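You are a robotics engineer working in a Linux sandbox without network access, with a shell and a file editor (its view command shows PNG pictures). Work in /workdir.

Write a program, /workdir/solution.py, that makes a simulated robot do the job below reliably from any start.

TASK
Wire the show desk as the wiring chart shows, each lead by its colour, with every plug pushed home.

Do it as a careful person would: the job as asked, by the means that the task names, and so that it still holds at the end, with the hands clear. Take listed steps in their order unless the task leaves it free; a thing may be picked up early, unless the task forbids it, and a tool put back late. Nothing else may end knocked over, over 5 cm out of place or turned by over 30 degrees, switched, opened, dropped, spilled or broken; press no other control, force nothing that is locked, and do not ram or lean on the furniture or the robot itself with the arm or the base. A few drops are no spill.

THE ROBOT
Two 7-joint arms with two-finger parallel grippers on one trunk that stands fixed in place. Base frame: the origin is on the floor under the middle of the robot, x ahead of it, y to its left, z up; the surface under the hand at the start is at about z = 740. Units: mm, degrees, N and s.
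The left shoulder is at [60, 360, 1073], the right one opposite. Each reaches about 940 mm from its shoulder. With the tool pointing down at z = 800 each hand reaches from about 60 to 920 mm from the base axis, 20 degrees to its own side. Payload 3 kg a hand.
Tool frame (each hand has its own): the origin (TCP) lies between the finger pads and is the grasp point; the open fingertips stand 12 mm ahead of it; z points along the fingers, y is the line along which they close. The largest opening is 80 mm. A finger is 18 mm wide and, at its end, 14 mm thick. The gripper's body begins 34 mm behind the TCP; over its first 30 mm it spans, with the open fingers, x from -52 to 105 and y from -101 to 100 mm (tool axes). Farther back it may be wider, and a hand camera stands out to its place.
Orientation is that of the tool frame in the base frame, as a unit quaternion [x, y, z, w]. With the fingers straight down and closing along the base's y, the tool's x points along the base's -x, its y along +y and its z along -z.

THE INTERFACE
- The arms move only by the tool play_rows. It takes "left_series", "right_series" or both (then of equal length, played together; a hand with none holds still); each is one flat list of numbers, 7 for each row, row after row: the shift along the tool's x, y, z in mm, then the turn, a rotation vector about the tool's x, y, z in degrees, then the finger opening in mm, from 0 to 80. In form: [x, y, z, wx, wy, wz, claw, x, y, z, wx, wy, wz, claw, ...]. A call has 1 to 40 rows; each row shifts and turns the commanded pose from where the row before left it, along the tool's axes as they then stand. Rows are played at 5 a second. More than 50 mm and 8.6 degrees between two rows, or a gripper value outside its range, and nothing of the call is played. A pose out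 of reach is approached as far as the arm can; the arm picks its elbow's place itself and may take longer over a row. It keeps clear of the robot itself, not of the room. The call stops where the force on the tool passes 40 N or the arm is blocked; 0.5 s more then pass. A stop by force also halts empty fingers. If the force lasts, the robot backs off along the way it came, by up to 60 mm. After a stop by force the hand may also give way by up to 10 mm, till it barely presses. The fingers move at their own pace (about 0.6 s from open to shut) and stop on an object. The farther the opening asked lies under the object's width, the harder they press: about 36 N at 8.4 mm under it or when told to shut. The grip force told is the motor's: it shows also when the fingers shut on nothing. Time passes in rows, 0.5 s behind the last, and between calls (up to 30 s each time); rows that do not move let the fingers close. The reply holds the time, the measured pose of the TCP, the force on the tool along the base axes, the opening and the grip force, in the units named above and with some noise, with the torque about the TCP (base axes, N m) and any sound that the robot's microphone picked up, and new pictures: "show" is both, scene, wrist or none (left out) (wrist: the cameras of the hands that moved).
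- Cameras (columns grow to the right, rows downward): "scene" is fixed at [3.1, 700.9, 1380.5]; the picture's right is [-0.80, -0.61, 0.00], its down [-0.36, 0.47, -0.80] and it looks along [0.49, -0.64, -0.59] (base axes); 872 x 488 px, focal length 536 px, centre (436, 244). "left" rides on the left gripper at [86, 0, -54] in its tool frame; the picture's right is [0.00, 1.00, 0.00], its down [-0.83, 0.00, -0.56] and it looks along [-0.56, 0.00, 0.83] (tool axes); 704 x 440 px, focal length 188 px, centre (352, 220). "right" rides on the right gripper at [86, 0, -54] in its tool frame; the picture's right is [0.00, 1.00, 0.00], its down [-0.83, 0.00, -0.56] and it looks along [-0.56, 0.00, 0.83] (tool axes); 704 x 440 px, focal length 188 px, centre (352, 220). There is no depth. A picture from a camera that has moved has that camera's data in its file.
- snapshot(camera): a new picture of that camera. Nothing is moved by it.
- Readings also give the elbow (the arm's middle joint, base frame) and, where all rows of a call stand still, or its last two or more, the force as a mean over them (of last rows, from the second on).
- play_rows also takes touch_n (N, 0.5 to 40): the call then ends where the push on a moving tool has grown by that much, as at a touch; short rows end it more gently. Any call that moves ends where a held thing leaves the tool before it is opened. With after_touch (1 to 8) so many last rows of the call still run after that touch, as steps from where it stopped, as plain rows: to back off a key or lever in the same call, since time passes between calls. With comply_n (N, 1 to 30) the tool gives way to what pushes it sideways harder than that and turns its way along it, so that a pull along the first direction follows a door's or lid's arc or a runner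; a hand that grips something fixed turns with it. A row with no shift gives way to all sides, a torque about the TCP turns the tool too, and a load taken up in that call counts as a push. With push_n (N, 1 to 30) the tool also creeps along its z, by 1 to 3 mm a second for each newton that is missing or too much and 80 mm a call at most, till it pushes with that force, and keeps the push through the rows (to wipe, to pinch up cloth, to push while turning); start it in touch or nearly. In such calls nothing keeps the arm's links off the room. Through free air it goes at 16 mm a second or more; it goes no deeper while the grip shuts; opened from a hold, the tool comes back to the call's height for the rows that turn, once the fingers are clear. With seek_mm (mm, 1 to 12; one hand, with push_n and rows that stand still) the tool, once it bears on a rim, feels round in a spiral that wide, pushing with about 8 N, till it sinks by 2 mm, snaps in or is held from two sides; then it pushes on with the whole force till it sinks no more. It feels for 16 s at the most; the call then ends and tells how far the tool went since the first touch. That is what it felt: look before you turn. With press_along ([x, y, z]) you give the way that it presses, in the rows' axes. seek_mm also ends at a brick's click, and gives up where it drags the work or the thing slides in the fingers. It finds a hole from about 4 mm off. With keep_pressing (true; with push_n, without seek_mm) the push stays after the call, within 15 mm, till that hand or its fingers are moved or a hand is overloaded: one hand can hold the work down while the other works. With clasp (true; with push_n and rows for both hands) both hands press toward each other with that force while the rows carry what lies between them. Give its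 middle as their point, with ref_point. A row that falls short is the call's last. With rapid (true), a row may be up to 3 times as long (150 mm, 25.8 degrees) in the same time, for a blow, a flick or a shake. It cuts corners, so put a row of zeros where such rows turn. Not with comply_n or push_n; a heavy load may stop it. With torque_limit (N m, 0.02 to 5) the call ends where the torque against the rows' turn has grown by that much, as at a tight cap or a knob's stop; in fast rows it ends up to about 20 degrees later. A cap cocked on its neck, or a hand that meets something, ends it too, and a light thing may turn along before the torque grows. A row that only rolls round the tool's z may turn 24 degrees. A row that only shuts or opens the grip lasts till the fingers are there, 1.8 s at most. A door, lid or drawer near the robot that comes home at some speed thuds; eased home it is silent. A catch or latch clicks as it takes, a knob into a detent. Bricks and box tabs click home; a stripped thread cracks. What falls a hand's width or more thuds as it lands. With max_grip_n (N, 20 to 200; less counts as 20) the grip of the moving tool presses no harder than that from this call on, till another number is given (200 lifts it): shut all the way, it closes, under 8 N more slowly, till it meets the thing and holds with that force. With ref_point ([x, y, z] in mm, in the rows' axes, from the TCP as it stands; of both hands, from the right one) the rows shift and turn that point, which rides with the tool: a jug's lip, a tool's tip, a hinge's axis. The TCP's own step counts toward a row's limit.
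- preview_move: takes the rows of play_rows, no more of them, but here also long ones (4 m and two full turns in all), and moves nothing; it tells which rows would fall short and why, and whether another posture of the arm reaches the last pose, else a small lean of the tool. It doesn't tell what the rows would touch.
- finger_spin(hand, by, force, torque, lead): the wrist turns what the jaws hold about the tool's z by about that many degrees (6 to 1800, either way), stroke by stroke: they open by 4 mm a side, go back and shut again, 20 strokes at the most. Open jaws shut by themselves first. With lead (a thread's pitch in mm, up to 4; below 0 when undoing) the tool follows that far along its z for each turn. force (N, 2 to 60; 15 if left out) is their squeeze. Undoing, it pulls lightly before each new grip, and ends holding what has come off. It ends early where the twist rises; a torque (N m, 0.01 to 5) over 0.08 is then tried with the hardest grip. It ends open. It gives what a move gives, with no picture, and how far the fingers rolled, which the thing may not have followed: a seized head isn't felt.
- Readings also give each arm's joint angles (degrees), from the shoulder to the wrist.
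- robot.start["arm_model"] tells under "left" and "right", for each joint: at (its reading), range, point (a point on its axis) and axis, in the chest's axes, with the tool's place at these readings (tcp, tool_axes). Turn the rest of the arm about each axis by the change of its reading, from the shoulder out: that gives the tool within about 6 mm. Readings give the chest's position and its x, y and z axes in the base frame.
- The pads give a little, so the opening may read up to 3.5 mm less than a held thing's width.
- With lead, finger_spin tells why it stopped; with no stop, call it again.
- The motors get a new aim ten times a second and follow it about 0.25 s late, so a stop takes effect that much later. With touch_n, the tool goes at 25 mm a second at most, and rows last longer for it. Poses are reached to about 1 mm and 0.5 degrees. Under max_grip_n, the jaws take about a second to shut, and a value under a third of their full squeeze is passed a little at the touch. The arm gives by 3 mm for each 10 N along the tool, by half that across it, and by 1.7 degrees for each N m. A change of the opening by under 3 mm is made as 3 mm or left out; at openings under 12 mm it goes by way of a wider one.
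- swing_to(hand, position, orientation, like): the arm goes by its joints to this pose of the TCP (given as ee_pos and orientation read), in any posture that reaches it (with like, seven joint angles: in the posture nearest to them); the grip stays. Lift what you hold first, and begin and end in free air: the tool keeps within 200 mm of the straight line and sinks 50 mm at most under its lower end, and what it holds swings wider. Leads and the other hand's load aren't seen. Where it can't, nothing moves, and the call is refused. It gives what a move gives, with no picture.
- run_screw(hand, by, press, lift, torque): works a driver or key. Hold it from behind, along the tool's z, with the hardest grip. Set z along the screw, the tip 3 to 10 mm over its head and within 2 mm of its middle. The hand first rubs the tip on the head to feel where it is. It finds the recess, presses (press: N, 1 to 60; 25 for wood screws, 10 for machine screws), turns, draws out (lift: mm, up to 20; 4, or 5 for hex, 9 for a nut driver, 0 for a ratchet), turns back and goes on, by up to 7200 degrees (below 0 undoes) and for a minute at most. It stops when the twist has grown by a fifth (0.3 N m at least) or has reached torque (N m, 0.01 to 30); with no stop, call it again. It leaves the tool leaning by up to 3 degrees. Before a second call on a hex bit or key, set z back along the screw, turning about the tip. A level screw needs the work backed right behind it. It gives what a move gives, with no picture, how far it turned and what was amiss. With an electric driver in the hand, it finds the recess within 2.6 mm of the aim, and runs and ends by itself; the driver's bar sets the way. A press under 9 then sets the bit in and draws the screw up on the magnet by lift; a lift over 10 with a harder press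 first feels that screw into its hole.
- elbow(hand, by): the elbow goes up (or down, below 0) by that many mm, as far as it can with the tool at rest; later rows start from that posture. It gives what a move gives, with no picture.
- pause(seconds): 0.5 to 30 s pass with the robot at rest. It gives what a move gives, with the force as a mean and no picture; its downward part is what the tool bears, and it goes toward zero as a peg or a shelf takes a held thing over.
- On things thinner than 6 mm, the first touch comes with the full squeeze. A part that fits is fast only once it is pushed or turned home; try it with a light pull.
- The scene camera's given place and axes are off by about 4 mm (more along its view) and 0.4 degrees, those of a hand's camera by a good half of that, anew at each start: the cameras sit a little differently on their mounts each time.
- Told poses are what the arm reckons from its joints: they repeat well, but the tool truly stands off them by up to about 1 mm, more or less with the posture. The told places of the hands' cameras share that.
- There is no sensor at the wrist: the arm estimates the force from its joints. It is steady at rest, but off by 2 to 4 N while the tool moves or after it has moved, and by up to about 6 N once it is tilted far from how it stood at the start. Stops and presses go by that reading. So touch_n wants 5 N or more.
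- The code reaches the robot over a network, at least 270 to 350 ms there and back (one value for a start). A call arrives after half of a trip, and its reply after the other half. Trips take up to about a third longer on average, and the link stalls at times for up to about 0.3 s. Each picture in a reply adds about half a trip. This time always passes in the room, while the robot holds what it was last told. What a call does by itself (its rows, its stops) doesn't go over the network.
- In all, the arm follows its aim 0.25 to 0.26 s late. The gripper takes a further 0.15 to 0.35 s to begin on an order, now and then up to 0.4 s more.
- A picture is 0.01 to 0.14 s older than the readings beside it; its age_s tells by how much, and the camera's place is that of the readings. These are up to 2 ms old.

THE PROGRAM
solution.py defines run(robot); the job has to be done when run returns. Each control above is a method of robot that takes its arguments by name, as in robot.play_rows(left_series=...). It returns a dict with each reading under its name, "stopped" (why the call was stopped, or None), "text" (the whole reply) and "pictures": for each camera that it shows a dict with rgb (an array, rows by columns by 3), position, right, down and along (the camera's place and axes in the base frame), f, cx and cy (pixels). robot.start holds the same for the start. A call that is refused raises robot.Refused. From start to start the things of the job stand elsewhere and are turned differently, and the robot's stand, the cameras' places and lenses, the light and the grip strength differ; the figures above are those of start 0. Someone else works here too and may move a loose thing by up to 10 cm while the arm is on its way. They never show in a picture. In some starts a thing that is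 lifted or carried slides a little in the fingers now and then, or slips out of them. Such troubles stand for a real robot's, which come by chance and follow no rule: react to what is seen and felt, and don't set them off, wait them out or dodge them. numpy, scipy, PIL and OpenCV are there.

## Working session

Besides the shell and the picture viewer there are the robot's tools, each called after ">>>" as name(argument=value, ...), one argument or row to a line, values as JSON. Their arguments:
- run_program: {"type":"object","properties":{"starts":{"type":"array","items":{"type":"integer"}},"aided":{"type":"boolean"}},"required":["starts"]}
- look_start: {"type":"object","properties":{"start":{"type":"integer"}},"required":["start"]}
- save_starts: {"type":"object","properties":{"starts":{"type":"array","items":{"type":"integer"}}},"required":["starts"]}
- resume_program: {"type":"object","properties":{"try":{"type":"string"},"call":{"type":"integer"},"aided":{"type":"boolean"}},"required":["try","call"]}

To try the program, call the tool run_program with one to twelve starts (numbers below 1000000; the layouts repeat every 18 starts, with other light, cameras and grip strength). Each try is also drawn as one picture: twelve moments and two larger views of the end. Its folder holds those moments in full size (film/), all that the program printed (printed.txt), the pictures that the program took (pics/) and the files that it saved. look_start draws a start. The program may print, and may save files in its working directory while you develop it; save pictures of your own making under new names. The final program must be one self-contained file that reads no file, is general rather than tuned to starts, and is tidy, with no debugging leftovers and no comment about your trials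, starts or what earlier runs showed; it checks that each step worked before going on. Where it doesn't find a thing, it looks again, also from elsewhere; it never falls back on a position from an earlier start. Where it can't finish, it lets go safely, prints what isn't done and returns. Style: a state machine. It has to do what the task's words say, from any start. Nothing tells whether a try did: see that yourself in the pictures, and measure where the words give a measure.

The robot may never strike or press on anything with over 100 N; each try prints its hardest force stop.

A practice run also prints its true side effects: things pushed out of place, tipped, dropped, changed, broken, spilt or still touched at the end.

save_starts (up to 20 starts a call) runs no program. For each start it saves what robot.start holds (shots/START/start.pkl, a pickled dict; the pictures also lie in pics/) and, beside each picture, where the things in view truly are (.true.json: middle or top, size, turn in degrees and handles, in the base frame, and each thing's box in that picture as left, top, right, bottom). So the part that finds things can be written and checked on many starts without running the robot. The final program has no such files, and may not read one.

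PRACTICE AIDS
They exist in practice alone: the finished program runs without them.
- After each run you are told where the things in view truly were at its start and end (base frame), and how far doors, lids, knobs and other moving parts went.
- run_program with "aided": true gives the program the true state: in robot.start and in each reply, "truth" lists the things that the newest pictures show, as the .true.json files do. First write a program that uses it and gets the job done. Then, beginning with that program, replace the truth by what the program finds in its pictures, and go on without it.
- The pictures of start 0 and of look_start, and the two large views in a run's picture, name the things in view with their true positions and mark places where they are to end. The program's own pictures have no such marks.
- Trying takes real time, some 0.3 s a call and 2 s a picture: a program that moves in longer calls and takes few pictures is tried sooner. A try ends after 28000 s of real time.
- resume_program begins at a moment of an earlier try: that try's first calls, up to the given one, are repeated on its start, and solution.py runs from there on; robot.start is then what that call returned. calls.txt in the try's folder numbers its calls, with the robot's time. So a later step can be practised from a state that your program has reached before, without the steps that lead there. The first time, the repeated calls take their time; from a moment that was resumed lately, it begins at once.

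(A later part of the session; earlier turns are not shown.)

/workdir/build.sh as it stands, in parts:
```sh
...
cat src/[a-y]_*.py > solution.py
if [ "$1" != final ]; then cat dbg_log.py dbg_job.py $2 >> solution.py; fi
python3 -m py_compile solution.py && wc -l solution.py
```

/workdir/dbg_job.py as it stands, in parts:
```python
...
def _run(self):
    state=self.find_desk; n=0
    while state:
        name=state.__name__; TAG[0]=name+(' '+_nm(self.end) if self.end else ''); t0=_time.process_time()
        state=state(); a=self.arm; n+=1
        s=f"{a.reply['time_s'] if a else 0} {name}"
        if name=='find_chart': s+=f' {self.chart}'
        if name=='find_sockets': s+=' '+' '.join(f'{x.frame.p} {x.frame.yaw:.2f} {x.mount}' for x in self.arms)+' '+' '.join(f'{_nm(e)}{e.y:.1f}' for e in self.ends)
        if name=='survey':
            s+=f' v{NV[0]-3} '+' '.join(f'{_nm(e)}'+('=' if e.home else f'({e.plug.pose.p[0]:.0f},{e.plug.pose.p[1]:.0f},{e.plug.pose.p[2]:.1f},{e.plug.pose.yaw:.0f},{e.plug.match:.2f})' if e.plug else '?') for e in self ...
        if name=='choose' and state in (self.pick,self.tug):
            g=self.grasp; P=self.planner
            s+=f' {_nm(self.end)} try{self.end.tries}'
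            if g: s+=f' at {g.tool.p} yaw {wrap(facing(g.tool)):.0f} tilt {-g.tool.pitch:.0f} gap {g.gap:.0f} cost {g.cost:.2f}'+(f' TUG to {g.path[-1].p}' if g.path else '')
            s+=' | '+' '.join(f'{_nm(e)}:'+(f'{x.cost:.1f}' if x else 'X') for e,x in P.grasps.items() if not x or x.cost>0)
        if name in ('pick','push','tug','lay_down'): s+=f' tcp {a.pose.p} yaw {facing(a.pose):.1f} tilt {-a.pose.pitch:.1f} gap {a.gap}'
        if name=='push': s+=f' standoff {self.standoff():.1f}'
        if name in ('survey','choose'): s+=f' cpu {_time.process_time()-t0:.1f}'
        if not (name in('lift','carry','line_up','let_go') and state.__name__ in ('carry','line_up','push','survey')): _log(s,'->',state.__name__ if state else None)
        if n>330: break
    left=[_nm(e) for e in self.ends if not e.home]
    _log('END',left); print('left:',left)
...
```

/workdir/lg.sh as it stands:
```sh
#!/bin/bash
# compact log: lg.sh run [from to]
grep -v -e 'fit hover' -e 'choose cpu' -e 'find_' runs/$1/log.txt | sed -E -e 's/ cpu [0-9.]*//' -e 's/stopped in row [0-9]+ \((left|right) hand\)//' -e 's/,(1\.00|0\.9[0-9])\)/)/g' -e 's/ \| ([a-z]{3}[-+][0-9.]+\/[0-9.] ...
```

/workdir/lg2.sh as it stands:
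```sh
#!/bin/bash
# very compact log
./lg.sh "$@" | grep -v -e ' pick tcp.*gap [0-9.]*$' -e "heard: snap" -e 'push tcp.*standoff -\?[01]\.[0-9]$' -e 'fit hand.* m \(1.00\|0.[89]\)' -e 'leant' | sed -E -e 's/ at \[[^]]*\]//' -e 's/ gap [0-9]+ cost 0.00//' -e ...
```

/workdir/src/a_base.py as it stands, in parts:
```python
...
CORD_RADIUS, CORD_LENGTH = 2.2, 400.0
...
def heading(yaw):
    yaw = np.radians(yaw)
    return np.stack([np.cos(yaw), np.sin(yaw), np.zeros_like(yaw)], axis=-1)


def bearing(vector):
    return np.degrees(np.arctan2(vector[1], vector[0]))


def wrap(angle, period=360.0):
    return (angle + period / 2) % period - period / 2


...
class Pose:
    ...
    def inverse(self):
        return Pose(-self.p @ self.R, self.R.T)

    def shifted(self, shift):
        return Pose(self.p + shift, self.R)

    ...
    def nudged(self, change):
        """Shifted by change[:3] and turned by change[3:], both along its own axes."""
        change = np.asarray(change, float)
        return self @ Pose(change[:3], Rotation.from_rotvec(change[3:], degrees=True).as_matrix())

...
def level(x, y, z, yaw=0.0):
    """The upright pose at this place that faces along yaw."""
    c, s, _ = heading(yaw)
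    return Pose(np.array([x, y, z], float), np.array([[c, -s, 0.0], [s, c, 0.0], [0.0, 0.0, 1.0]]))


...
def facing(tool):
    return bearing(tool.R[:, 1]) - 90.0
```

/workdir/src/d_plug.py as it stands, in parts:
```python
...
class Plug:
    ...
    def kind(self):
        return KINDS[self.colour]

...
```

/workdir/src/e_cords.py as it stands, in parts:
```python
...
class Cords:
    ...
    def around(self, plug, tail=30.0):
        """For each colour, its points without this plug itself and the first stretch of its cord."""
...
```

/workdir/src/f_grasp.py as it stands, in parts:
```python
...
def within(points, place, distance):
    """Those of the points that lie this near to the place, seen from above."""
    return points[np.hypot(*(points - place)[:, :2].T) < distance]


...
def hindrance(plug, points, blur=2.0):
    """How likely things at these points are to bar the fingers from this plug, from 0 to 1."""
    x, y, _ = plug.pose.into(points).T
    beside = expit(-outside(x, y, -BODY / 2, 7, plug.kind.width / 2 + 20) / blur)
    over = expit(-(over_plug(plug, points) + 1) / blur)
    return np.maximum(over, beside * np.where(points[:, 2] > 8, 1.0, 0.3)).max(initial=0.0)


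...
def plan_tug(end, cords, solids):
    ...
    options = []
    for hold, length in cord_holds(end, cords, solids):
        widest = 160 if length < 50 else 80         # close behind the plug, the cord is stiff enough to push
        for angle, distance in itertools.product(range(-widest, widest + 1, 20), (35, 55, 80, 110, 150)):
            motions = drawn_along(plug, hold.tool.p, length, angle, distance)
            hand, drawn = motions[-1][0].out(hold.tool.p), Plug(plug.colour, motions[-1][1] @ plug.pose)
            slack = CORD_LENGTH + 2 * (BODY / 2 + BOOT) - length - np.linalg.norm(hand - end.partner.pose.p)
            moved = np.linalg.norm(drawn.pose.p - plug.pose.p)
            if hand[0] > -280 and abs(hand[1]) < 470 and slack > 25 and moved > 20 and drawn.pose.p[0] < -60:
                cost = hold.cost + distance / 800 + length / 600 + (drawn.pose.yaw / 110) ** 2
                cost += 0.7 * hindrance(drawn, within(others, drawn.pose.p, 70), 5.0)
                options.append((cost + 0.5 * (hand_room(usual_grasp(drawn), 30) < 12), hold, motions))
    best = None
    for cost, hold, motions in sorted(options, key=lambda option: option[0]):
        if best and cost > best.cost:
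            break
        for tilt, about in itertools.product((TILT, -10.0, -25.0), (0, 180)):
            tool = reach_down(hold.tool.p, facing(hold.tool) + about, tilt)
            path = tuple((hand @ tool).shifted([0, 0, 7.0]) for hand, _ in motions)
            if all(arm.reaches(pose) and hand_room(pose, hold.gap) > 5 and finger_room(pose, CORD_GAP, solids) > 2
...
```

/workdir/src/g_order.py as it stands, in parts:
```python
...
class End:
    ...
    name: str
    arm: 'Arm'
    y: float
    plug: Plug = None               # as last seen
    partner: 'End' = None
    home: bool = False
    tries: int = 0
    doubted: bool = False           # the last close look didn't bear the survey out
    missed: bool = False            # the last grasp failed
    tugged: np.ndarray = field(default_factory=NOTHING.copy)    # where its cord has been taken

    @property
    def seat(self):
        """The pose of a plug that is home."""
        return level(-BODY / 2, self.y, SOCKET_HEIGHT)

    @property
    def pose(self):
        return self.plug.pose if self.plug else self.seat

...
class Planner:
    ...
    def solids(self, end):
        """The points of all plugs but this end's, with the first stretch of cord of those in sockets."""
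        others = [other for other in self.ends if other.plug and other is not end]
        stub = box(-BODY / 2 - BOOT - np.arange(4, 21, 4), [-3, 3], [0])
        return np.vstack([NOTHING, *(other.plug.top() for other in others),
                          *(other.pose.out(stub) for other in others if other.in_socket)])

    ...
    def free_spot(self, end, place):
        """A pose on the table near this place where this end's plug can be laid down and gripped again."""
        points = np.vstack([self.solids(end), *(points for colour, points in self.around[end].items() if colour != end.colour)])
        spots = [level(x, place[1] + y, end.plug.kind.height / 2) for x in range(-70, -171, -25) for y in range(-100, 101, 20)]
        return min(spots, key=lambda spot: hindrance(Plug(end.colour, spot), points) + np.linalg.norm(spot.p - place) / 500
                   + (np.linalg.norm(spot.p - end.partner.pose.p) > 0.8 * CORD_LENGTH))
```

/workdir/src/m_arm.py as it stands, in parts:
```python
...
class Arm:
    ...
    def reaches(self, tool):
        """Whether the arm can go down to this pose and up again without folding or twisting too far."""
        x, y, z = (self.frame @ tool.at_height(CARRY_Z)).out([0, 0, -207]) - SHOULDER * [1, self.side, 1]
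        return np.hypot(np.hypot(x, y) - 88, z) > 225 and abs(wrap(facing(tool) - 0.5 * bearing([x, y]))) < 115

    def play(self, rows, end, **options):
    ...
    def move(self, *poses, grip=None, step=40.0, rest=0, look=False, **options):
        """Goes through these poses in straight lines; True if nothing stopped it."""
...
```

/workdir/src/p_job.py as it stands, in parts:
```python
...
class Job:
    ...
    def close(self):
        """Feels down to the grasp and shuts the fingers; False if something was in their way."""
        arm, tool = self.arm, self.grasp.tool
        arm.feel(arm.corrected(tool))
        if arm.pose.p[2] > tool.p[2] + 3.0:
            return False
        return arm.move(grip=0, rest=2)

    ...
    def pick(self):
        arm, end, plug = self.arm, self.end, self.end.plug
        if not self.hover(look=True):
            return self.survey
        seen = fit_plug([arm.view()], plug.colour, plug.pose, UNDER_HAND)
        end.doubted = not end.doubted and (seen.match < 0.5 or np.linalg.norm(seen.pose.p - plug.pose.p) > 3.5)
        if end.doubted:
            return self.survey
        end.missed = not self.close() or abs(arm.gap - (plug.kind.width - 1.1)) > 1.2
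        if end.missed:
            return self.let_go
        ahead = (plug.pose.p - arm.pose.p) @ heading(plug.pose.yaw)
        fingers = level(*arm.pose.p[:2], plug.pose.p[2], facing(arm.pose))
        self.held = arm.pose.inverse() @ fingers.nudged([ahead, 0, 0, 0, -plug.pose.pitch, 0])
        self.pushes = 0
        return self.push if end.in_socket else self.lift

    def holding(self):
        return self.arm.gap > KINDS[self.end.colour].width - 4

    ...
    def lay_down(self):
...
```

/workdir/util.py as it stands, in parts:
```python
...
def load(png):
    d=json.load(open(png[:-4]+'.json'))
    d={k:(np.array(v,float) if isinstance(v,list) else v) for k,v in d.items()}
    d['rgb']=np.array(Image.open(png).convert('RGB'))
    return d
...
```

```bash
cd /workdir && ls runs | tr '\n' ' '; ./lg2.sh 010_start7 | head -90 | cut -c1-170
```

```text
002_start0 003_start0 004_start0 004_start10 004_start13 004_start6 004_start7 004_start8 005_start0 005_start4 005_start8 006_start0 006_start14 006_start4 006_start8 007_start0 007_start1 007_start2 007_start3 007_start4 007_start5 007_start6 007_start7 007_start8 008_start0 008_start7 009_start0 009_start6 010_start0 010_start1 010_start10 010_start11 010_start12 010_start13 010_start14 010_start16 010_start17 010_start7 010_start8 010_start9 011_start13 012_start13 013_start13 83.2 v16 Om(-79,-147,6.3,-18) Od(-97,-204,6.4,-18) Km(-47,-8,6.8,-16) Kd(-63,-66,6.7,-15) Bm(-89,-265,6.7,-27) Bd(-117,-318,6.2,-27)
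99.3 v19 Ym(-134,169,7.1,-18) Yd(-111,221,6.9,-13) Gm(-109,320,7.6,20) Gd(-133,375,7.5,23) Rm(-138,96,8.2,-15) Rd(-141,142,9.1,26)
99.3 > Yd try1 yaw -13 | Ym:X Rd:0.3
148.4 v24 Ym(-132,178,7.5,-52) Gm(-43,352,9.0,-30) Gd(-65,426,8.4,4) Rm(-138,96,8.6,-15) Rd(-141,142,9.5,25)
148.4 > Ym try1 yaw -52 | Gm:X Gd:0.6
190.5 v29 Gm(-26,358,8.0,2) Gd(-60,416,7.8,22) Rm(-138,96,8.5,-15) Rd(-141,142,9.4,25)
190.5 > Rd try1 yaw 25 | Gm:X Gd:X
217.9 push tcp [-11.2 258. 37.5] yaw -0.2 tilt 0.7 gap 14.1 standoff -5.1
230.9 v34 Gm(-26,358,7.6,2) Gd(-60,416,7.2,23) Rm(-133,135,8.7,-88)
230.9 > Rm try1 yaw -88 | Gm:X Gd:X
260.7 push tcp [-11.1 62.2 38. ] yaw -0.1 tilt 4.7 gap 14.1 standoff -5.7
276.4 v39 Gm(-26,358,7.5,2,0.89) Gd(-60,416,7.3,23)
289.9 v42 Om(-79,-147,6.2,-18) Od(-97,-204,6.1,-18) Km(-47,-7,6.7,-16) Kd(-63,-66,6.6,-15) Bm(-89,-265,6.5,-27) Bd(-116,-318,5.9,-28)
289.9 > Om try1 yaw -18 | Gm:X Gd:X
333.1 v47 Od(-95,-201,6.8,-45) Km(-47,-8,6.9,-16) Kd(-63,-66,6.8,-15) Bm(-89,-265,6.8,-27) Bd(-117,-318,6.3,-27)
333.1 > Od try1 yaw -45 | Gm:X Gd:X Km:X
374.2 v52 Km(-47,-8,7.4,-15,0.85) Kd(-63,-66,7.1,-15) Bm(-89,-265,6.9,-28) Bd(-116,-318,6.4,-27)
374.2 > Bm try1 yaw -28 | Gm:X Gd:X Km:X
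413.1 v57 Km(-47,-8,7.1,-16) Kd(-62,-66,7.0,-16) Bd(-115,-317,6.3,-50)
413.1 > Bd try1 yaw -50 | Gm:X Gd:X Km:X Kd:0.6
453.9 v62 Km(-47,-7,5.3,-16,0.77) Kd(-63,-66,7.5,-15)
453.9 > Kd try1 yaw -15 gap 18 cost 0.58 | Gm:X Gd:X Km:X Kd:0.6
479.6 push tcp [ -9.5 -256.7 46. ] yaw 0.1 tilt 2.7 gap 11.1 standoff -10.1
494.3 v67 Km(-28,-9,6.7,-129,0.71)
494.3 > Km try1 yaw -56 gap 12 cost 2.44 TUG to [-162.8 -275.4 21.3] | Gm:X Gd:X Km:X -> tug
510.4 tug tcp [-162.9 -275.6 17.1] yaw -37.2 tilt 8.1 gap 2.7
525.9 v70 Km(-75,-60,7.3,56)
540.1 v73 Gm(-26,358,7.9,-0) Gd(-60,416,7.3,23)
540.1 > Gm try1 yaw -0 gap 12 cost 1.07 TUG to [-133.8 311.6 21.3] | Gm:X Gd:X Km:X -> tug
557.2 tug tcp [-133.1 311.7 16.6] yaw 32.8 tilt 8.1 gap 2.7
571.0 v76 Gm(-93,343,8.1,19) Gd(-103,379,7.6,49)
571.0 > Gd try1 yaw 49 gap 22 cost 0.38 | Gm:X Gd:0.4 Km:X
 ! 580.1 [-104.5 376.5 26.8] F [-1.1, 1.5, -3.1] gap 21.6 [": TOUCH
592.1 v80 Gm(-92,346,7.9,22) Gd(-106,380,7.9,51)
592.1 > Gd try2 yaw -65 gap 12 cost 2.19 TUG to [-160.2 152.3 21.3] | Gm:X Gd:0.5 Km:X -> tug
607.8 tug tcp [-160. 152.4 16.2] yaw -46.0 tilt 8.0 gap 3.0
 ! short 613.5 [-44.5 75.9 156.3] [7. 1.]
 ! short 615.2 [-45.5 64.4 163.3] [6.5 1. ]
621.5 v83 Gm? Gd(-129,356,8.5,71) -> survey
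632.1 v86 Gm(-155,278,4.7,70,0.67) Gd(-129,356,8.7,70)
632.1 > Gm try2 yaw 70 gap 25 cost 0.30 | Gm:0.3 Gd:0.3 Km:X
638.5 pick tcp [-155.3 275.1 63.3] yaw 69.6 tilt 7.8 gap 25.2 -> survey
652.1 v90 Gm? Gd(-129,356,8.5,71) -> survey
662.7 v93 Gm? Gd(-129,356,8.4,70) -> survey
673.5 v96 Gm(-134,344,7.0,67,0.00) Gd(-129,357,7.8,71)
673.5 > Gm try3 yaw 75 tilt -10 gap 12 cost 2.58 TUG to [-259.3 286.5 21.6] | Gm:X Gd:X Km:X -> tug
 ! 683.5 [-150.5 302.9 20. ] F [0.1, 1.3, 3.9] gap 12.3 [": TOUCH
683.5 tug tcp [-150.5 302.9 20. ] yaw 74.7 tilt -9.8 gap 12.3
696.4 v99 Gm? Gd(-129,357,8.7,70) -> survey
706.9 v102 Gm(-156,278,4.3,69,0.66) Gd(-129,357,8.5,70)
706.9 > Gm try4 yaw 69 gap 25 cost 0.30 | Gm:0.3 Gd:0.3 Km:X
733.0 v106 Gm(-146,304,8.2,63,0.63) Gd(-129,357,8.4,71)
733.0 > Gd try3 yaw 71 gap 25 cost 0.30 | Gm:0.1 Gd:0.3 Km:X
 ! 742.4 [-129.7 354.5 28.3] F [-0.1, 1.5, 0.9] gap 24.9 [": TOUCH
756.0 v110 Gm(-147,304,8.3,62,0.64) Gd(-129,357,8.6,70)
756.0 > Gm try5 yaw 2 gap 12 cost 1.18 TUG to [-222.5 135.3 21.3] | Gm:0.3 Gd:0.3 Km:X -> tug
770.2 tug tcp [-222.4 135.4 16.7] yaw -9.8 tilt 8.2 gap 2.7
784.1 v113 Gm(-157,325,7.4,56,0.70) Gd(-132,333,7.9,69,0.81)
784.1 > Gd try4 yaw -87 gap 12 cost 0.98 TUG to [-196.5 111.4 21.3] | Gm:X Gd:X Km:X -> tug
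799.8 tug tcp [-195.7 111.3 17. ] yaw -87.5 tilt 8.4 gap 3.0
815.9 v116 Gm(-184,270,8.1,99,0.73) Gd(-203,292,7.9,78,0.79)
815.9 > Gd try5 yaw 70 tilt -10 gap 12 cost 0.29 TUG to [-267.9 235.9 21.6] | Gm:X Gd:X Km:X -> tug
831.1 tug tcp [-267.8 236.8 16.2] yaw 28.9 tilt -10.0 gap 3.0
846.9 v119 Gm(-243,269,8.4,74) Gd(-188,273,8.6,103)
846.9 > Gd try6 yaw 103 gap 25 cost 0.30 | Gm:0.1 Gd:0.3 Km:X
893.4 v124 Gm(-286,306,5.5,132)
893.4 > Gm try6 yaw -40 tilt -10 gap 12 cost 0.81 TUG to [-278. 189.6 21.6] | Gm:X Km:X -> tug
908.9 tug tcp [-277.8 189.7 16.8] yaw -85.2 tilt -10.1 gap 3.0
924.7 v127 Gm(-304,235,5.9,142)
924.7 > Gm try7 yaw -38 tilt -10 gap 12 cost 0.89 TUG to [-279.6 129.2 21.6] | Gm:X Km:X -> tug
940.2 tug tcp [-279.1 130. 16.6] yaw -87.1 tilt -10.0 gap 2.7
 ! 946.7 [-44.5 70. 159.3] F [1.6, 0.5, -1.5] gap 11.7 ['heard: thud']
956.4 v130 Gm(-217,101,8.0,172)
969.9 v133 Km(-75,-60,7.6,56)
969.9 > Km try2 yaw 48 gap 12 cost 0.84 TUG to [-184.1 -77.4 21.3] | Gm:X Km:X -> tug
 ! 979.4 [-110.9 -111.5 16.8] F [0.6, -1.9, 1.0] gap 12.3 [": TOUCH
985.6 tug tcp [-184.4 -78.4 15.7] yaw -5.3 tilt 7.9 gap 3.0
999.4 v136 Km(-128,-58,7.1,33)
999.4 > Km try3 yaw 33 | Gm:X
1032.4 push tcp [ -9.6 -13.8 41.2] yaw 0.1 tilt 4.4 gap 11.7 standoff -7.2
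1048.0 v141
1061.0 v144 Gm(-217,101,8.0,172)
1061.0 > Gm try8 yaw -8 tilt -10 gap 12 cost 0.73 TUG to [-222.3 234.7 21.6] | Gm:X -> tug
1078.5 tug tcp [-222.3 235.1 16.9] yaw -254.8 tilt -10.0 gap 2.7
1092.7 v147 Gm(-284,239,6.8,-169)
1092.7 > Gm try9 yaw 19 tilt -10 gap 12 cost 0.84 TUG to [-275.4 143.1 21.6] | Gm:X -> tug
1109.2 tug tcp [-274.9 142.9 16.8] yaw -84.8 tilt -10.0 gap 2.7
1124.0 v150 Gm(-305,177,6.6,147)
1124.0 > Gm try10 yaw -33 gap 12 cost 0.96 TUG to [-272.2 72.9 21.3] | Gm:X -> tug
1139.1 tug tcp [-271.8 73.4 16.8] yaw -82.3 tilt 8.1 gap 3.0
```

```bash
cd /workdir && cat t_tugs.py; python3 t_tugs.py 010 | cut -c1-170
```

```text
import re,glob,sys
for run in sorted(glob.glob(f'runs/{sys.argv[1]}_*')):
    L=open(run+'/log.txt').read().split('\n'); pos={}; sv={}
    for k,l in enumerate(L):
        m=re.match(r'[0-9.]+ survey v(\d+) ',l)
        if m:
            for n,v in re.findall(r'([A-Z][md])(\(.*?\)|=|\?)',l.split('|')[0]): pos[n]=v; sv[n]=m.group(1)
        m=re.match(r'([0-9.]+) choose (\w\w) try(\d+) at \[(.*?)\] yaw (\S+) tilt (\S+).* cost (\S+) TUG to \[(.*?)\]',l)
        if m:
            n=m.group(2); nxt=[x for x in L[k+1:] if ' survey v' in x and '-> choose' in x and n in x.split('|')[0]][:1]; ch=[x for x in L[k+1:] if re.match(r'[0-9.]+ choose \w\w try',x)][:1]
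            after=re.search(n+r'(\(.*?\)|=|\?)',nxt[0]).group(1) if nxt else ''
            g=[x for x in L[k+1:] if ' tug tcp' in x][0].split('gap')[1].split()[0]
            f=lambda s:','.join(str(round(float(x))) for x in s.split()[:2])
            st=re.search(n+r':(\S+)',ch[0].split('|')[1]) if ch else None
            print(run[9:],f'v{sv[n]}',n,pos[n][:-6]+')',f'{f(m.group(4))}>{f(m.group(8))} y{m.group(5)} t{m.group(6)} c{m.group(7)} g{g}','->',after[:-6]+')',st.group(1) if st else 'ok')
start0 v37 Gm (-86,340,6.8,25) -226,343>-269,308 y-47 t-25 c0.92 g2.0 -> (-112,306,7.1,6) ok
start0 v81 Rd (-81,112,7.6,-6) -125,116>-205,121 y-14 t8 c0.23 g2.4 -> (-148,120,8.0,-0) ok
start1 v56 Kd (-37,-76,7.1,25) -185,-110>-228,-9 y1 t8 c0.63 g2.9 -> (-86,-77,6.6,-15) 0.1
start1 v77 Gm (-26,334,7.1,-22) -96,376>-243,404 y-6 t-10 c2.73 g11.7 -> (-26,335,6.9,-23) 0.4
start1 v84 Gm (-27,336,7.2,-22) -87,355>-146,300 y38 t8 c1.78 g25.2 -> (-27,337,7.4,-22) 0.5
start1 v92 Gd (-24,393,6.6,57) -118,285>-250,213 y41 t8 c0.69 g2.9 -> (-124,313,7.0,44) 0.3
start10 v106 Od (-127,-118,6.7,5) -171,-120>-272,-163 y5 t8 c2.66 g2.3 -> (-116,-103,8.2,-8) 0.5
start10 v125 Om (-150,-98,5.5,-3) -192,-90>-262,-50 y-19 t8 c0.21 g2.6 -> (-166,-86,6.6,-29) 0.2
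start10 v128 Od (-130,-119,6.5,-9) -194,-111>-273,-102 y-1 t8 c0.39 g3.0 -> (-209,-107,6.7,-4) 0.2
start11 v62 Yd (-94,376,6.3,47) -165,288>-259,172 y47 t-25 c0.61 g2.4 -> (-168,282,6.8,51) ok
start11 v83 Om (-59,-152,6.6,-28) -98,-130>-176,-117 y-28 t8 c2.53 g2.7 -> (-94,-75,6.4,16) 0.5
start12 v46 Rd (-54,117,8.5,0) -147,108>-246,61 y16 t8 c0.42 g2.9 -> (-151,122,8.7,16) X
start12 v87 Bm (-87,-283,7.2,-86) -107,-193>-212,-160 y-54 t8 c0.49 g2.4 -> (-89,-241,7.0,-48) ok
start13 v42 Gm (-141,344,8.9,8) -185,342>-268,467 y8 t-25 c0.52 g2.9 -> (-239,434,8.5,-48) X
start13 v85 Gm (-239,434,8.9,-48) -267,468>-267,358 y-56 t-25 c3.01 g2.6 -> (-231,383,7.1,19) 0.1
start13 v97 Gd (-230,285,9.2,95) -224,231>-278,217 y-77 t8 c0.36 g2.6 -> (-280,257,6.4,111) 0.4
start13 v104 Gd (-279,255,6.5,112) -247,190>-278,144 y-52 t8 c0.75 g2.6 -> (-291,210,6.6,123) X
start13 v107 Gd (-291,210,6.6,123) -255,158>-278,108 y-41 t8 c0.85 g2.9 -> (-298,163,6.6,132) X
start13 v110 Gd (-298,163,6.6,132) -246,112>-275,5 y-40 t8 c0.88 g3.1 -> (-294,81,6.6,154) X
start13 v113 Gd (-294,81,6.6,154) -247,56>-280,-49 y-10 t8 c0.84 g2.4 -> (-309,-11,7.7,-171) 0.8
start13 v120 Gd (-310,-6,7.6,-164) -268,6>-276,85 y24 t-25 c1.00 g2.9 -> (-302,57,6.8,-166) 0.7
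start14 v32 Rd (-79,130,8.7,-58) -201,228>-261,176 y-10 t8 c0.63 g3.0 -> (-106,145,8.0,-51) 0.4
start14 v45 Gd (-88,329,7.2,6) -171,324>-277,354 y6 t8 c0.39 g3.0 -> (-174,359,7.3,10) ok
start16 v23 Kd (-55,-42,6.4,19) -96,-55>-173,-78 y27 t8 c0.21 g2.7 -> (-87,-93,6.6,-3) ok
start16 v59 Gm (-148,326,7.0,-2) -202,322>-279,342 y6 t8 c0.27 g3.1 -> (-125,301,5.6,15) ok
start16 v90 Od (-88,-228,6.3,-37) -204,-46>-189,63 y16 t8 c0.97 g2.9 -> (-163,-156,8.3,-73) 0.3
start17 v43 Yd (-126,195,7.5,-19) -207,208>-276,122 y13 t8 c0.76 g3.1 -> (-241,209,6.8,83) ok
start7 v67 Km (-28,-9,6.7,-129) -191,-169>-163,-275 y-56 t8 c2.44 g2.7 -> (-75,-60,7.3,56) X
start7 v73 Gm (-26,358,7.9,-0) -70,360>-134,312 y-0 t8 c1.07 g2.7 -> (-93,343,8.1,19) X
start7 v80 Gd (-106,380,7.9,51) -218,207>-160,152 y-65 t8 c2.19 g3.0 -> (-129,356,8.7,70) 0.3
start7 v96 Gm (-134,344,7.0,67) -150,303>-259,286 y75 t-10 c2.58 g12.3 -> (-156,278,4.3,69) 0.3
start7 v110 Gm (-147,304,8.3,62) -171,155>-222,135 y2 t8 c1.18 g2.7 -> (-157,325,7.4,56) X
start7 v113 Gd (-132,333,7.9,69) -174,188>-196,111 y-87 t8 c0.98 g3.0 -> (-203,292,7.9,78) X
start7 v116 Gd (-203,292,7.9,78) -215,249>-268,236 y70 t-10 c0.29 g3.0 -> (-188,273,8.6,103) 0.3
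start7 v124 Gm (-286,306,5.5,132) -251,265>-278,190 y-40 t-10 c0.81 g3.0 -> (-304,235,5.9,142) X
start7 v127 Gm (-304,235,5.9,142) -269,208>-280,129 y-38 t-10 c0.89 g2.7 -> (-217,101,8.0,172) X
start7 v133 Km (-75,-60,7.6,56) -112,-112>-184,-77 y48 t8 c0.84 g3.0 -> (-128,-58,7.1,33) ok
start7 v144 Gm (-217,101,8.0,172) -174,93>-222,235 y-8 t-10 c0.73 g2.7 -> (-284,239,6.8,-169) X
start7 v147 Gm (-284,239,6.8,-169) -241,248>-275,143 y19 t-10 c0.84 g2.7 -> (-305,177,6.6,147) X
start7 v150 Gm (-305,177,6.6,147) -268,153>-272,73 y-33 t8 c0.96 g3.0 -> (-298,106,7.1,156) X
start7 v153 Gm (-298,106,7.1,156) -258,88>-268,198 y-16 t8 c1.04 g2.7 -> (-278,154,7.0,-100) ok
start7 v164 Gm (-280,154,7.0,-101) -204,208>-268,344 y-9 t-25 c0.56 g2.7 -> (-300,252,6.6,-72) ok
start8 v88 Rm (-98,43,8.5,-48) -128,75>-174,44 y-48 t8 c0.15 g3.1 -> (-38,58,8.5,-32) X
start8 v91 Rm (-38,58,8.5,-32) -175,146>-253,163 y-24 t8 c0.56 g3.1 -> (-94,115,8.6,-26) X
start8 v94 Rm (-94,115,8.6,-26) -209,182>-278,142 y-26 t8 c0.95 g3.1 -> (-136,129,8.5,-23) 0.4
start9 v57 Gm (-116,242,7.7,-42) -149,272>-184,273 y-42 t8 c0.32 g1.9 -> (-134,246,7.8,-45) ok
```

```bash
cd /workdir && python3 - <<'E'
import re,glob,numpy as np
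R=[]
for f in glob.glob('runs/010_*/joints.txt'):
    for l in open(f):
        m=re.match(r'(\S+) (\w) (\w+) \[(.*?)\] t(\S+) y(\S+) q \[(.*?)\] e',l)
        if m and m.group(3) in('pick','tug'):
            p=np.array(m.group(4).split(),float); q=np.array(m.group(7).split(),float); yaw=(float(m.group(6))+180)%360-180
            s=1 if m.group(2)=='l' else -1
            b=np.degrees(np.arctan2(p[1]-360*s,p[0]-60))
            if p[2]<770: R.append((yaw,b,q[6],float(m.group(5)),s,*q[:6],*p[:2]))
R=np.array(R); np.set_printoptions(suppress=True,linewidth=200,precision=2)
A=np.c_[R[:,0],R[:,1],np.ones(len(R))]; c=np.linalg.lstsq(A,R[:,2],rcond=None)[0]; print(c,np.abs(A@c-R[:,2]).max(),len(R))
U=np.unique(R.round(),axis=0)
print(U[:6]); print(U[-6:]); print(R[:,1].min(),R[:,1].max())
import pickle
S=pickle.load(open('shots/0/start.pkl','rb')) 
for h in('left','right'): print([ (j['range']) for j in S['arm_model'][h]['joints']] if 'joints' in S['arm_model'][h] else S['arm_model'][h])
E
```

```text
[ 0.34  0.11 35.03] 100.64977046013423 452
[[-142.  -62.  -42.    8.    1.    0.   49.   51.  130.  -63.   32.  295.  -80.]
 [-142.  -62.  -42.    8.    1.    0.   49.   51.  130.  -63.   32.  295.  -79.]
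 [-141.  -66.  -44.    8.    1.   14.   50.   46.  120.  -54.   33.  288. -148.]
 [-123.  -48.  -54.    8.    1.   10.   25.   24.  155.  -36.    3.  317.   79.]
 [-100.  -38.  -72.    8.    1.   10.   21.   23.  167.    4.   -9.  316.  158.]
 [ -88.  -36.  -39.    8.    1.    9.   25.   18.  151.  -23.    1.  398.  113.]]
[[ 88. -58.  43. -25.   1.  52.  30.  11. 132. 106.   8. 318. -53.]
 [ 88. -31.  95.   8.   1.  76.  20. -28. 163.  42.   6. 326. 200.]
 [ 92. -35.  78.   8.   1. -50. -80. 110. 147.  93.  69. 364. 145.]
 [103. -14.  75.   8.   1. -94. -37. 129. 152.  67.  25. 407. 273.]
 [103. -14.  75.   8.   1. -94. -37. 129. 152.  68.  25. 407. 273.]
 [105. -22.  56. -10.   1. -17.  27.  45. 157.  73. -11. 371. 237.]]
-65.82855579020683 44.624295355343214
{'at': [0.37, -13.99, 4.35, 135.35, 1.24, 58.61, 3.96], 'range': [[-164.0, 164.0], [-99.0, 99.0], [-164.0, 164.0], [6.0, 174.0], [-164.0, 164.0], [-33.0, 179.0], [-209.0, 119.0]], 'point': [[60.0, 360.0, 0.0], [60.0, 360.0, 0.0], [-16.4, 360.5, 306.6], [63.4, 353.7, 326.5], [433.2, 326.4, 196.9], [433.2, 326.4, 196.9], [520.9, 320.3, 89.9]], 'axis': [[0.0, 0.0, -1.0], [0.0065, 1.0, 0.0], [0.2417, -0.0016, -0.9704], [0.08, 0.9966, 0.0183], [-0.8516, 0.0588, 0.5209], [0.0688, 0.9976, -0.0001], [0.0001, 0.0001, 1.0]], 'slides': [False, False, False, False, False, False, False], 'tcp': [520.9, 320.3, -10.1], 'tool_axes': [[-1.0, -0.0003, 0.0001], [-0.0003, 1.0, -0.0001], [-0.0001, -0.0001, -1.0]]}
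{'at': [19.96, -4.04, 4.77, 122.15, 0.37, 61.85, 24.55], 'range': [[-164.0, 164.0], [-99.0, 99.0], [-164.0, 164.0], [6.0, 174.0], [-164.0, 164.0], [-33.0, 179.0], [-209.0, 119.0]], 'point': [[60.0, -360.0, 0.0], [60.0, -360.0, 0.0], [39.1, -367.6, 315.2], [113.8, -333.2, 321.0], [457.0, -175.8, 212.7], [457.0, -175.8, 212.7], [537.1, -139.3, 105.8]], 'axis': [[0.0, 0.0, 1.0], [-0.3414, 0.9399, 0.0], [-0.0662, -0.024, 0.9975], [-0.4182, 0.9084, -0.0059], [0.8022, 0.3663, -0.4715], [-0.4154, 0.9096, -0.0002], [0.0004, 0.0, -1.0]], 'slides': [False, False, False, False, False, False, False], 'tcp': [537.2, -139.3, 5.8], 'tool_axes': [[-1.0, 0.0, -0.0004], [0.0, 1.0, 0.0], [0.0004, 0.0, -1.0]]}
```

```bash
cd /workdir && python3 - <<'E'
import re,glob,numpy as np
R=[]
for f in glob.glob('runs/0[01][0789]_*/joints.txt'):
    for l in open(f):
        m=re.match(r'(\S+) (\w) (\w+) \[(.*?)\] t(\S+) y(\S+) q \[(.*?)\] e \[(.*?)\]',l)
        if m and m.group(3) in('pick','tug'):
            p=np.array(m.group(4).split(),float); q=np.array(m.group(7).split(),float); yaw=(float(m.group(6))+180)%360-180
            s=1 if m.group(2)=='l' else -1
            b=np.degrees(np.arctan2(p[1]-360*s,p[0]-60))
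            if p[2]<770: R.append((s*yaw,s*b,q[6],float(m.group(5)),s,*q[:6],*p[:2],*map(float,m.group(8).split())))
R=np.array(R); np.set_printoptions(suppress=True,linewidth=200,precision=0)
A=np.c_[R[:,0],R[:,1],np.ones(len(R))]; c=np.linalg.lstsq(A,R[:,2],rcond=None)[0]; print(c.round(2).tolist(),np.abs(A@c-R[:,2]).max(),len(R))
_,i=np.unique(R[:,:2].round(),axis=0,return_index=True); U=R[i]
print(U[np.abs(U[:,0])>70]); 
E
```

```text
[0.81, -0.94, 8.05] 91.44223562979093 452
[[-142.  -62.  -42.    8.    1.    0.   49.   51.  130.  -63.   32.  295.  -80.  333.  294. 1240.]
 [-141.  -66.  -44.    8.    1.   14.   50.   46.  120.  -54.   33.  288. -148.  316.  234. 1231.]
 [-123.  -48.  -54.    8.    1.   10.   25.   24.  155.  -36.    3.  317.   79.  252.  292. 1328.]
 [-100.  -38.  -72.    8.    1.   10.   21.   23.  167.    4.   -9.  316.  158.  234.  296. 1342.]
 [ -88.  -36.  -39.    8.    1.    9.   25.   18.  151.  -23.    1.  398.  113.  259.  301. 1325.]
 [ -88.  -29.  -40.    8.    1.   -4.   30.   23.  143.  -31.    7.  460.  140.  285.  342. 1309.]
 [ -88.  -25.  -48.    8.    1.   -4.   25.   19.  154.  -26.    1.  419.  190.  264.  347. 1327.]
 [ -87.  -42.  -12.  -10.    1.   30.   18.    7.  156.  -38.   16.  315.  132.  206.  263. 1349.]
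 [ -86.  -62.    3.    8.    1.   33.   38.   23.  126.  -39.   15.  319. -132.  254.  193. 1276.]
 [ -85.  -40.   -6.  -10.    1.   19.   18.   15.  156.  -46.   17.  319.  144.  219.  284. 1348.]
 [ -85.  -33.  -15.  -10.    1.   35.   15.   -7.  162.  -41.   10.  316.  191.  198.  273. 1356.]
 [ -82.  -54.   -4.    8.    1.   34.   26.   11.  148.  -34.   -0.  317.    6.  228.  229. 1320.]
 [ -82.  -47.    5.    8.    1.   27.   24.    6.  153.  -55.   -4.  322.   75.  237.  260. 1328.]
 [ -78.  -65.   10.    8.    1.   42.   41.   20.  117.  -34.   18.  313. -186.  240.  162. 1260.]
 [ -76.  -41.  -26.    8.    1.   22.   24.   11.  154.  -18.   -4.  370.   94.  242.  267. 1328.]
 [ -74.  -57.   12.    8.    1.   35.   29.   13.  142.  -40.    3.  316.  -29.  231.  217. 1312.]
 [  71.    3.   45.    8.   -1.   35.   29.  -26.  147.   38.    7.  485. -385.  259. -266. 1314.]
 [  73.  -19.   72.    8.   -1.   62.   37.  -35.  133.   35.   22.  530. -195.  215. -167. 1286.]
 [  73.   -7.   56.    8.    1.   50.   34.  -33.  139.   40.   15.  521.  303.  243.  208. 1296.]
 [  75.   -8.   76.  -10.    1.  -24.   22.   26.  154.   -1.    8.  443.  305.  247.  404. 1337.]
 [  83.  -39.   77.    8.    1.  -68.  -33.  131.  158.   73.   22.  304.  160.   36.  134. 1308.]
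 [  87.  -44.   81.    8.    1.  -39.  -80.  111.  150.   95.   69.  315.  116. -138.  102. 1100.]
 [  88.  -58.   43.  -25.    1.   52.   30.   11.  132.  106.    8.  318.  -53.  189.  172. 1307.]
 [  88.  -31.   95.    8.    1.   76.   20.  -28.  163.   42.    6.  326.  200.  142.  196. 1344.]
 [  92.  -35.   78.    8.    1.  -50.  -80.  110.  147.   93.   69.  364.  145.  -86.   69. 1098.]
 [ 103.  -14.   75.    8.    1.  -94.  -37.  129.  152.   68.   25.  407.  273.  142.  135. 1295.]
 [ 105.  -22.   56.  -10.    1.  -17.   27.   45.  157.   73.  -11.  371.  237.  264.  360. 1328.]]
```

```bash
cd /workdir && cp -r src old/src_013 && python3 - <<'E'
import re
def sub(f,a,b):
    s=open(f).read(); assert s.count(a)==1,(f,a,s.count(a)); open(f,'w').write(s.replace(a,b))
sub('src/m_arm.py',"""        return np.hypot(np.hypot(x, y) - 88, z) > 225 and abs(wrap(facing(tool) - 0.5 * bearing([x, y]))) < 115
""","""        outward = self.side * wrap(facing(tool))
        return np.hypot(np.hypot(x, y) - 88, z) > 225 and -165 < outward < 115 + 0.5 * self.side * bearing([x, y])
""")
sub('src/f_grasp.py',"""            if hand[0] > -280 and abs(hand[1]) < 470 and slack > 25 and moved > 20 and drawn.pose.p[0] < -60:
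                cost = hold.cost + distance / 800 + length / 600 + (drawn.pose.yaw / 110) ** 2
                cost += 0.7 * hindrance(drawn, within(others, drawn.pose.p, 70), 5.0)
""","""            if hand[0] > -280 and abs(hand[1]) < 440 and slack > 25 and moved > 20 and drawn.pose.p[0] < -60:
                cost = hold.cost + distance / 600 + length / 600 + (drawn.pose.yaw / 130) ** 2 + abs(angle) / 200
                cost += max(-hand[0] - 220, 0) / 200 + max(-drawn.pose.p[0] - 160, 0) / 100
                cost += 0.7 * hindrance(drawn, within(others, drawn.pose.p, 70), 5.0)
""")
sub('src/g_order.py',"""    missed: bool = False            # the last grasp failed
""","""    missed: bool = False            # the last grasp failed
    tip_way: int = 1                # to which side its plug is tipped next, if it lies on its edge
""")
sub('src/g_order.py',"""        points = np.vstack([self.solids(end), *(points for colour, points in self.around[end].items() if colour != end.colour)])
        spots = [level(x, place[1] + y, end.plug.kind.height / 2) for x in range(-70, -171, -25) for y in range(-100, 101, 20)]
        return min(spots, key=lambda spot: hindrance(Plug(end.colour, spot), points) + np.linalg.norm(spot.p - place) / 500
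                   + (np.linalg.norm(spot.p - end.partner.pose.p) > 0.8 * CORD_LENGTH))""",
"""        cords = [points for colour, points in self.around[end].items() if colour != end.colour]
        points, z = np.vstack([self.solids(end), *cords]), end.plug.kind.height / 2

        def cost(spot):
            crowding = [hindrance(Plug(end.colour, spot.shifted([0, y, 0])), points) for y in (0, 0, -28, 28)]
            too_far = np.linalg.norm(spot.p - end.partner.pose.p) > 0.8 * CORD_LENGTH or abs(spot.p[1]) > 440
            return 0.5 * sum(crowding) + np.linalg.norm(spot.p - place) / 500 + 2 * too_far

        return min((level(x, place[1] + y, z) for x in range(-70, -171, -25) for y in range(-100, 101, 20)), key=cost)
""")
sub('src/p_job.py',"""        end.missed = not self.close() or abs(arm.gap - (plug.kind.width - 1.1)) > 1.2
        if end.missed:
            return self.let_go
        ahead = (plug.pose.p - arm.pose.p) @ heading(plug.pose.yaw)
        fingers = level(*arm.pose.p[:2], plug.pose.p[2], facing(arm.pose))
        self.held = arm.pose.inverse() @ fingers.nudged([ahead, 0, 0, 0, -plug.pose.pitch, 0])
        self.pushes = 0
        return self.push if end.in_socket else self.lift
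""","""        shut = self.close()
        upright, on_edge = (shut and abs(arm.gap - (size - 1.0)) < 1.1 for size in (plug.kind.width, plug.kind.height))
        end.missed = not (upright or on_edge)
        if end.missed:
            return self.let_go
        ahead = (plug.pose.p - arm.pose.p) @ heading(plug.pose.yaw)
        fingers = level(*arm.pose.p[:2], plug.pose.p[2], facing(arm.pose))
        self.held = arm.pose.inverse() @ fingers.nudged([ahead, 0, 0, 0, -plug.pose.pitch, 0])
        self.pushes = 0
        if not upright:
            return self.tip_over
        return self.push if end.in_socket else self.lift

    def tip_over(self):
        \"\"\"Sets a plug that lies on its edge down in the open, and pushes it over with a fingertip.\"\"\"
        arm, end = self.arm, self.end
        self.lay_down()
        end.tip_way = -end.tip_way
        arm.move(grip=end.plug.kind.height + 16, rest=2)
        stroke = ((6, 6.0), (15, 7.5), (27, 10.0))
        arm.move(*(arm.aim.shifted([0, end.tip_way * y, z]) for y, z in stroke), step=3.0, touch_n=9.0)
        return self.let_go
""")
E
grep -n "holding" src/p_job.py
```

```text
241:    def holding(self):
256:        return self.holding() and (clear or not self.pushes) and -5 < -home.pitch < 24 and hand_room(home, arm.gap) > 1
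268:        return self.carry if self.holding() else self.let_go
278:        if not (arm.move(before.at_height(CARRY_Z), step=20.0) and arm.feel(before, force=12.0) and self.holding()):
288:        if not snapped and self.holding() and self.standoff() < tip - 3:
292:        if end.home or not self.holding():
299:        if self.holding():
```

```bash
cd /workdir && python3 - <<'E'
def sub(f,a,b):
    s=open(f).read(); assert s.count(a)==1,(f,a,s.count(a)); open(f,'w').write(s.replace(a,b))
sub('src/p_job.py',"abs(arm.gap - (size - 1.0)) < 1.1","abs(arm.gap + 1.1 - size) < 1.2")
sub('src/p_job.py',"KINDS[self.end.colour].width - 4","KINDS[self.end.colour].height - 4")
sub('dbg_job.py',"('pick','push','tug','lay_down')","('pick','push','tug','lay_down','tip_over')")
import re,glob,collections
G=collections.defaultdict(list)
for f in glob.glob('runs/0[01][0789]_*/log.txt'):
    for l in open(f):
        if ' choose ' in l and 'try' in l: c=l.split()[2][0]
        m=re.search(r'pick tcp.*gap (\S+) -> (\w+)',l)
        if m and m.group(2)!='survey': G[c].append(float(m.group(1)))
for c,v in G.items(): print(c,sorted(collections.Counter(v).items()))
E
python3 t_plan.py 010_start7:73 010_start7:113 010_start7:124 010_start8:88 010_start13:42 010_start12:46
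```

```text
R [(13.4, 4), (13.6, 6), (13.7, 10), (13.8, 15), (13.9, 6), (14.0, 3), (14.1, 1), (23.7, 1), (24.2, 2), (24.6, 2), (26.1, 1), (26.4, 1), (28.2, 1), (28.5, 1), (31.2, 1)]
G [(5.4, 1), (13.2, 3), (13.4, 1), (15.0, 3), (15.1, 5), (15.2, 14), (15.3, 10), (15.4, 4), (15.5, 4), (15.6, 1), (16.0, 2), (16.8, 2), (19.2, 1), (21.6, 1), (24.9, 2), (25.0, 1), (25.2, 2), (25.5, 1), (27.8, 1), (31.5, 1)]
Y [(20.0, 9), (20.1, 16), (20.2, 14), (20.3, 4), (20.5, 2), (27.0, 1), (29.8, 2), (29.9, 1), (30.2, 1), (30.4, 1)]
O [(15.8, 1), (15.9, 2), (16.0, 14), (16.1, 5), (16.2, 14), (16.3, 6), (16.4, 1), (18.0, 1), (25.7, 1), (26.4, 1)]
K [(2.7, 1), (11.4, 4), (11.5, 2), (11.6, 20), (11.7, 11), (11.8, 5), (12.0, 2), (12.1, 2)]
B [(20.0, 7), (20.1, 16), (20.2, 15), (20.3, 4), (20.4, 1)]
010_start7:73 Gm:2.05/X Gd:2.05/X 0.2s
  tug Gm (array([-70.2, 357. ,  14.3]), array([-184. ,  259.3,   21.3]), 8, 46, 8, np.float64(1.38)) 0.5s
  tug Gd (array([-100.6,  399.3,   14.6]), array([-202.2,  357.1,   21.6]), 23, 23, -10, np.float64(0.31)) 0.5s
010_start7:113 Gd:1.55/X Gm:2.05/X 0.0s
  tug Gm (array([-214.7,  239.2,   14.3]), array([-234.3,  210.2,   21.3]), 64, 64, 8, np.float64(0.99)) 0.5s
  tug Gd (array([-173.4,  188.1,   14.3]), array([-220.4,  123.4,   21.3]), -87, -95, 8, np.float64(1.1)) 0.6s
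010_start7:124 Gm:1.00/X 0.1s
  tug Gm (array([-256.6,  273.1,   14.6]), array([-215.7,  171. ,   21.6]), -48, -67, -10, np.float64(1.85)) 0.5s
010_start8:88 Rm:1.00/X 0.0s
  tug Rm (array([-126.9,   76.2,   14.3]), array([-150.2,  102.4,   21.3]), -48, -48, 8, np.float64(0.28)) 0.6s
010_start13:42 Gm:1.04/X Gd:2.05/X 0.0s
  tug Gm (array([-184.9,  338. ,   14.3]), array([-215.8,  321.6,   21.3]), 8, 19, 8, np.float64(0.95)) 0.4s
  tug Gd (array([-198.1,  365.6,   14.6]), array([-222.9,  390.2,   21.6]), 15, -16, -10, np.float64(0.78)) 0.4s
010_start12:46 Rd:1.00/X 0.0s
  tug Rd (array([-157.2,  107. ,   14.3]), array([-256.7,   60. ,   21.3]), 16, 29, 8, np.float64(0.77)) 0.5s
```

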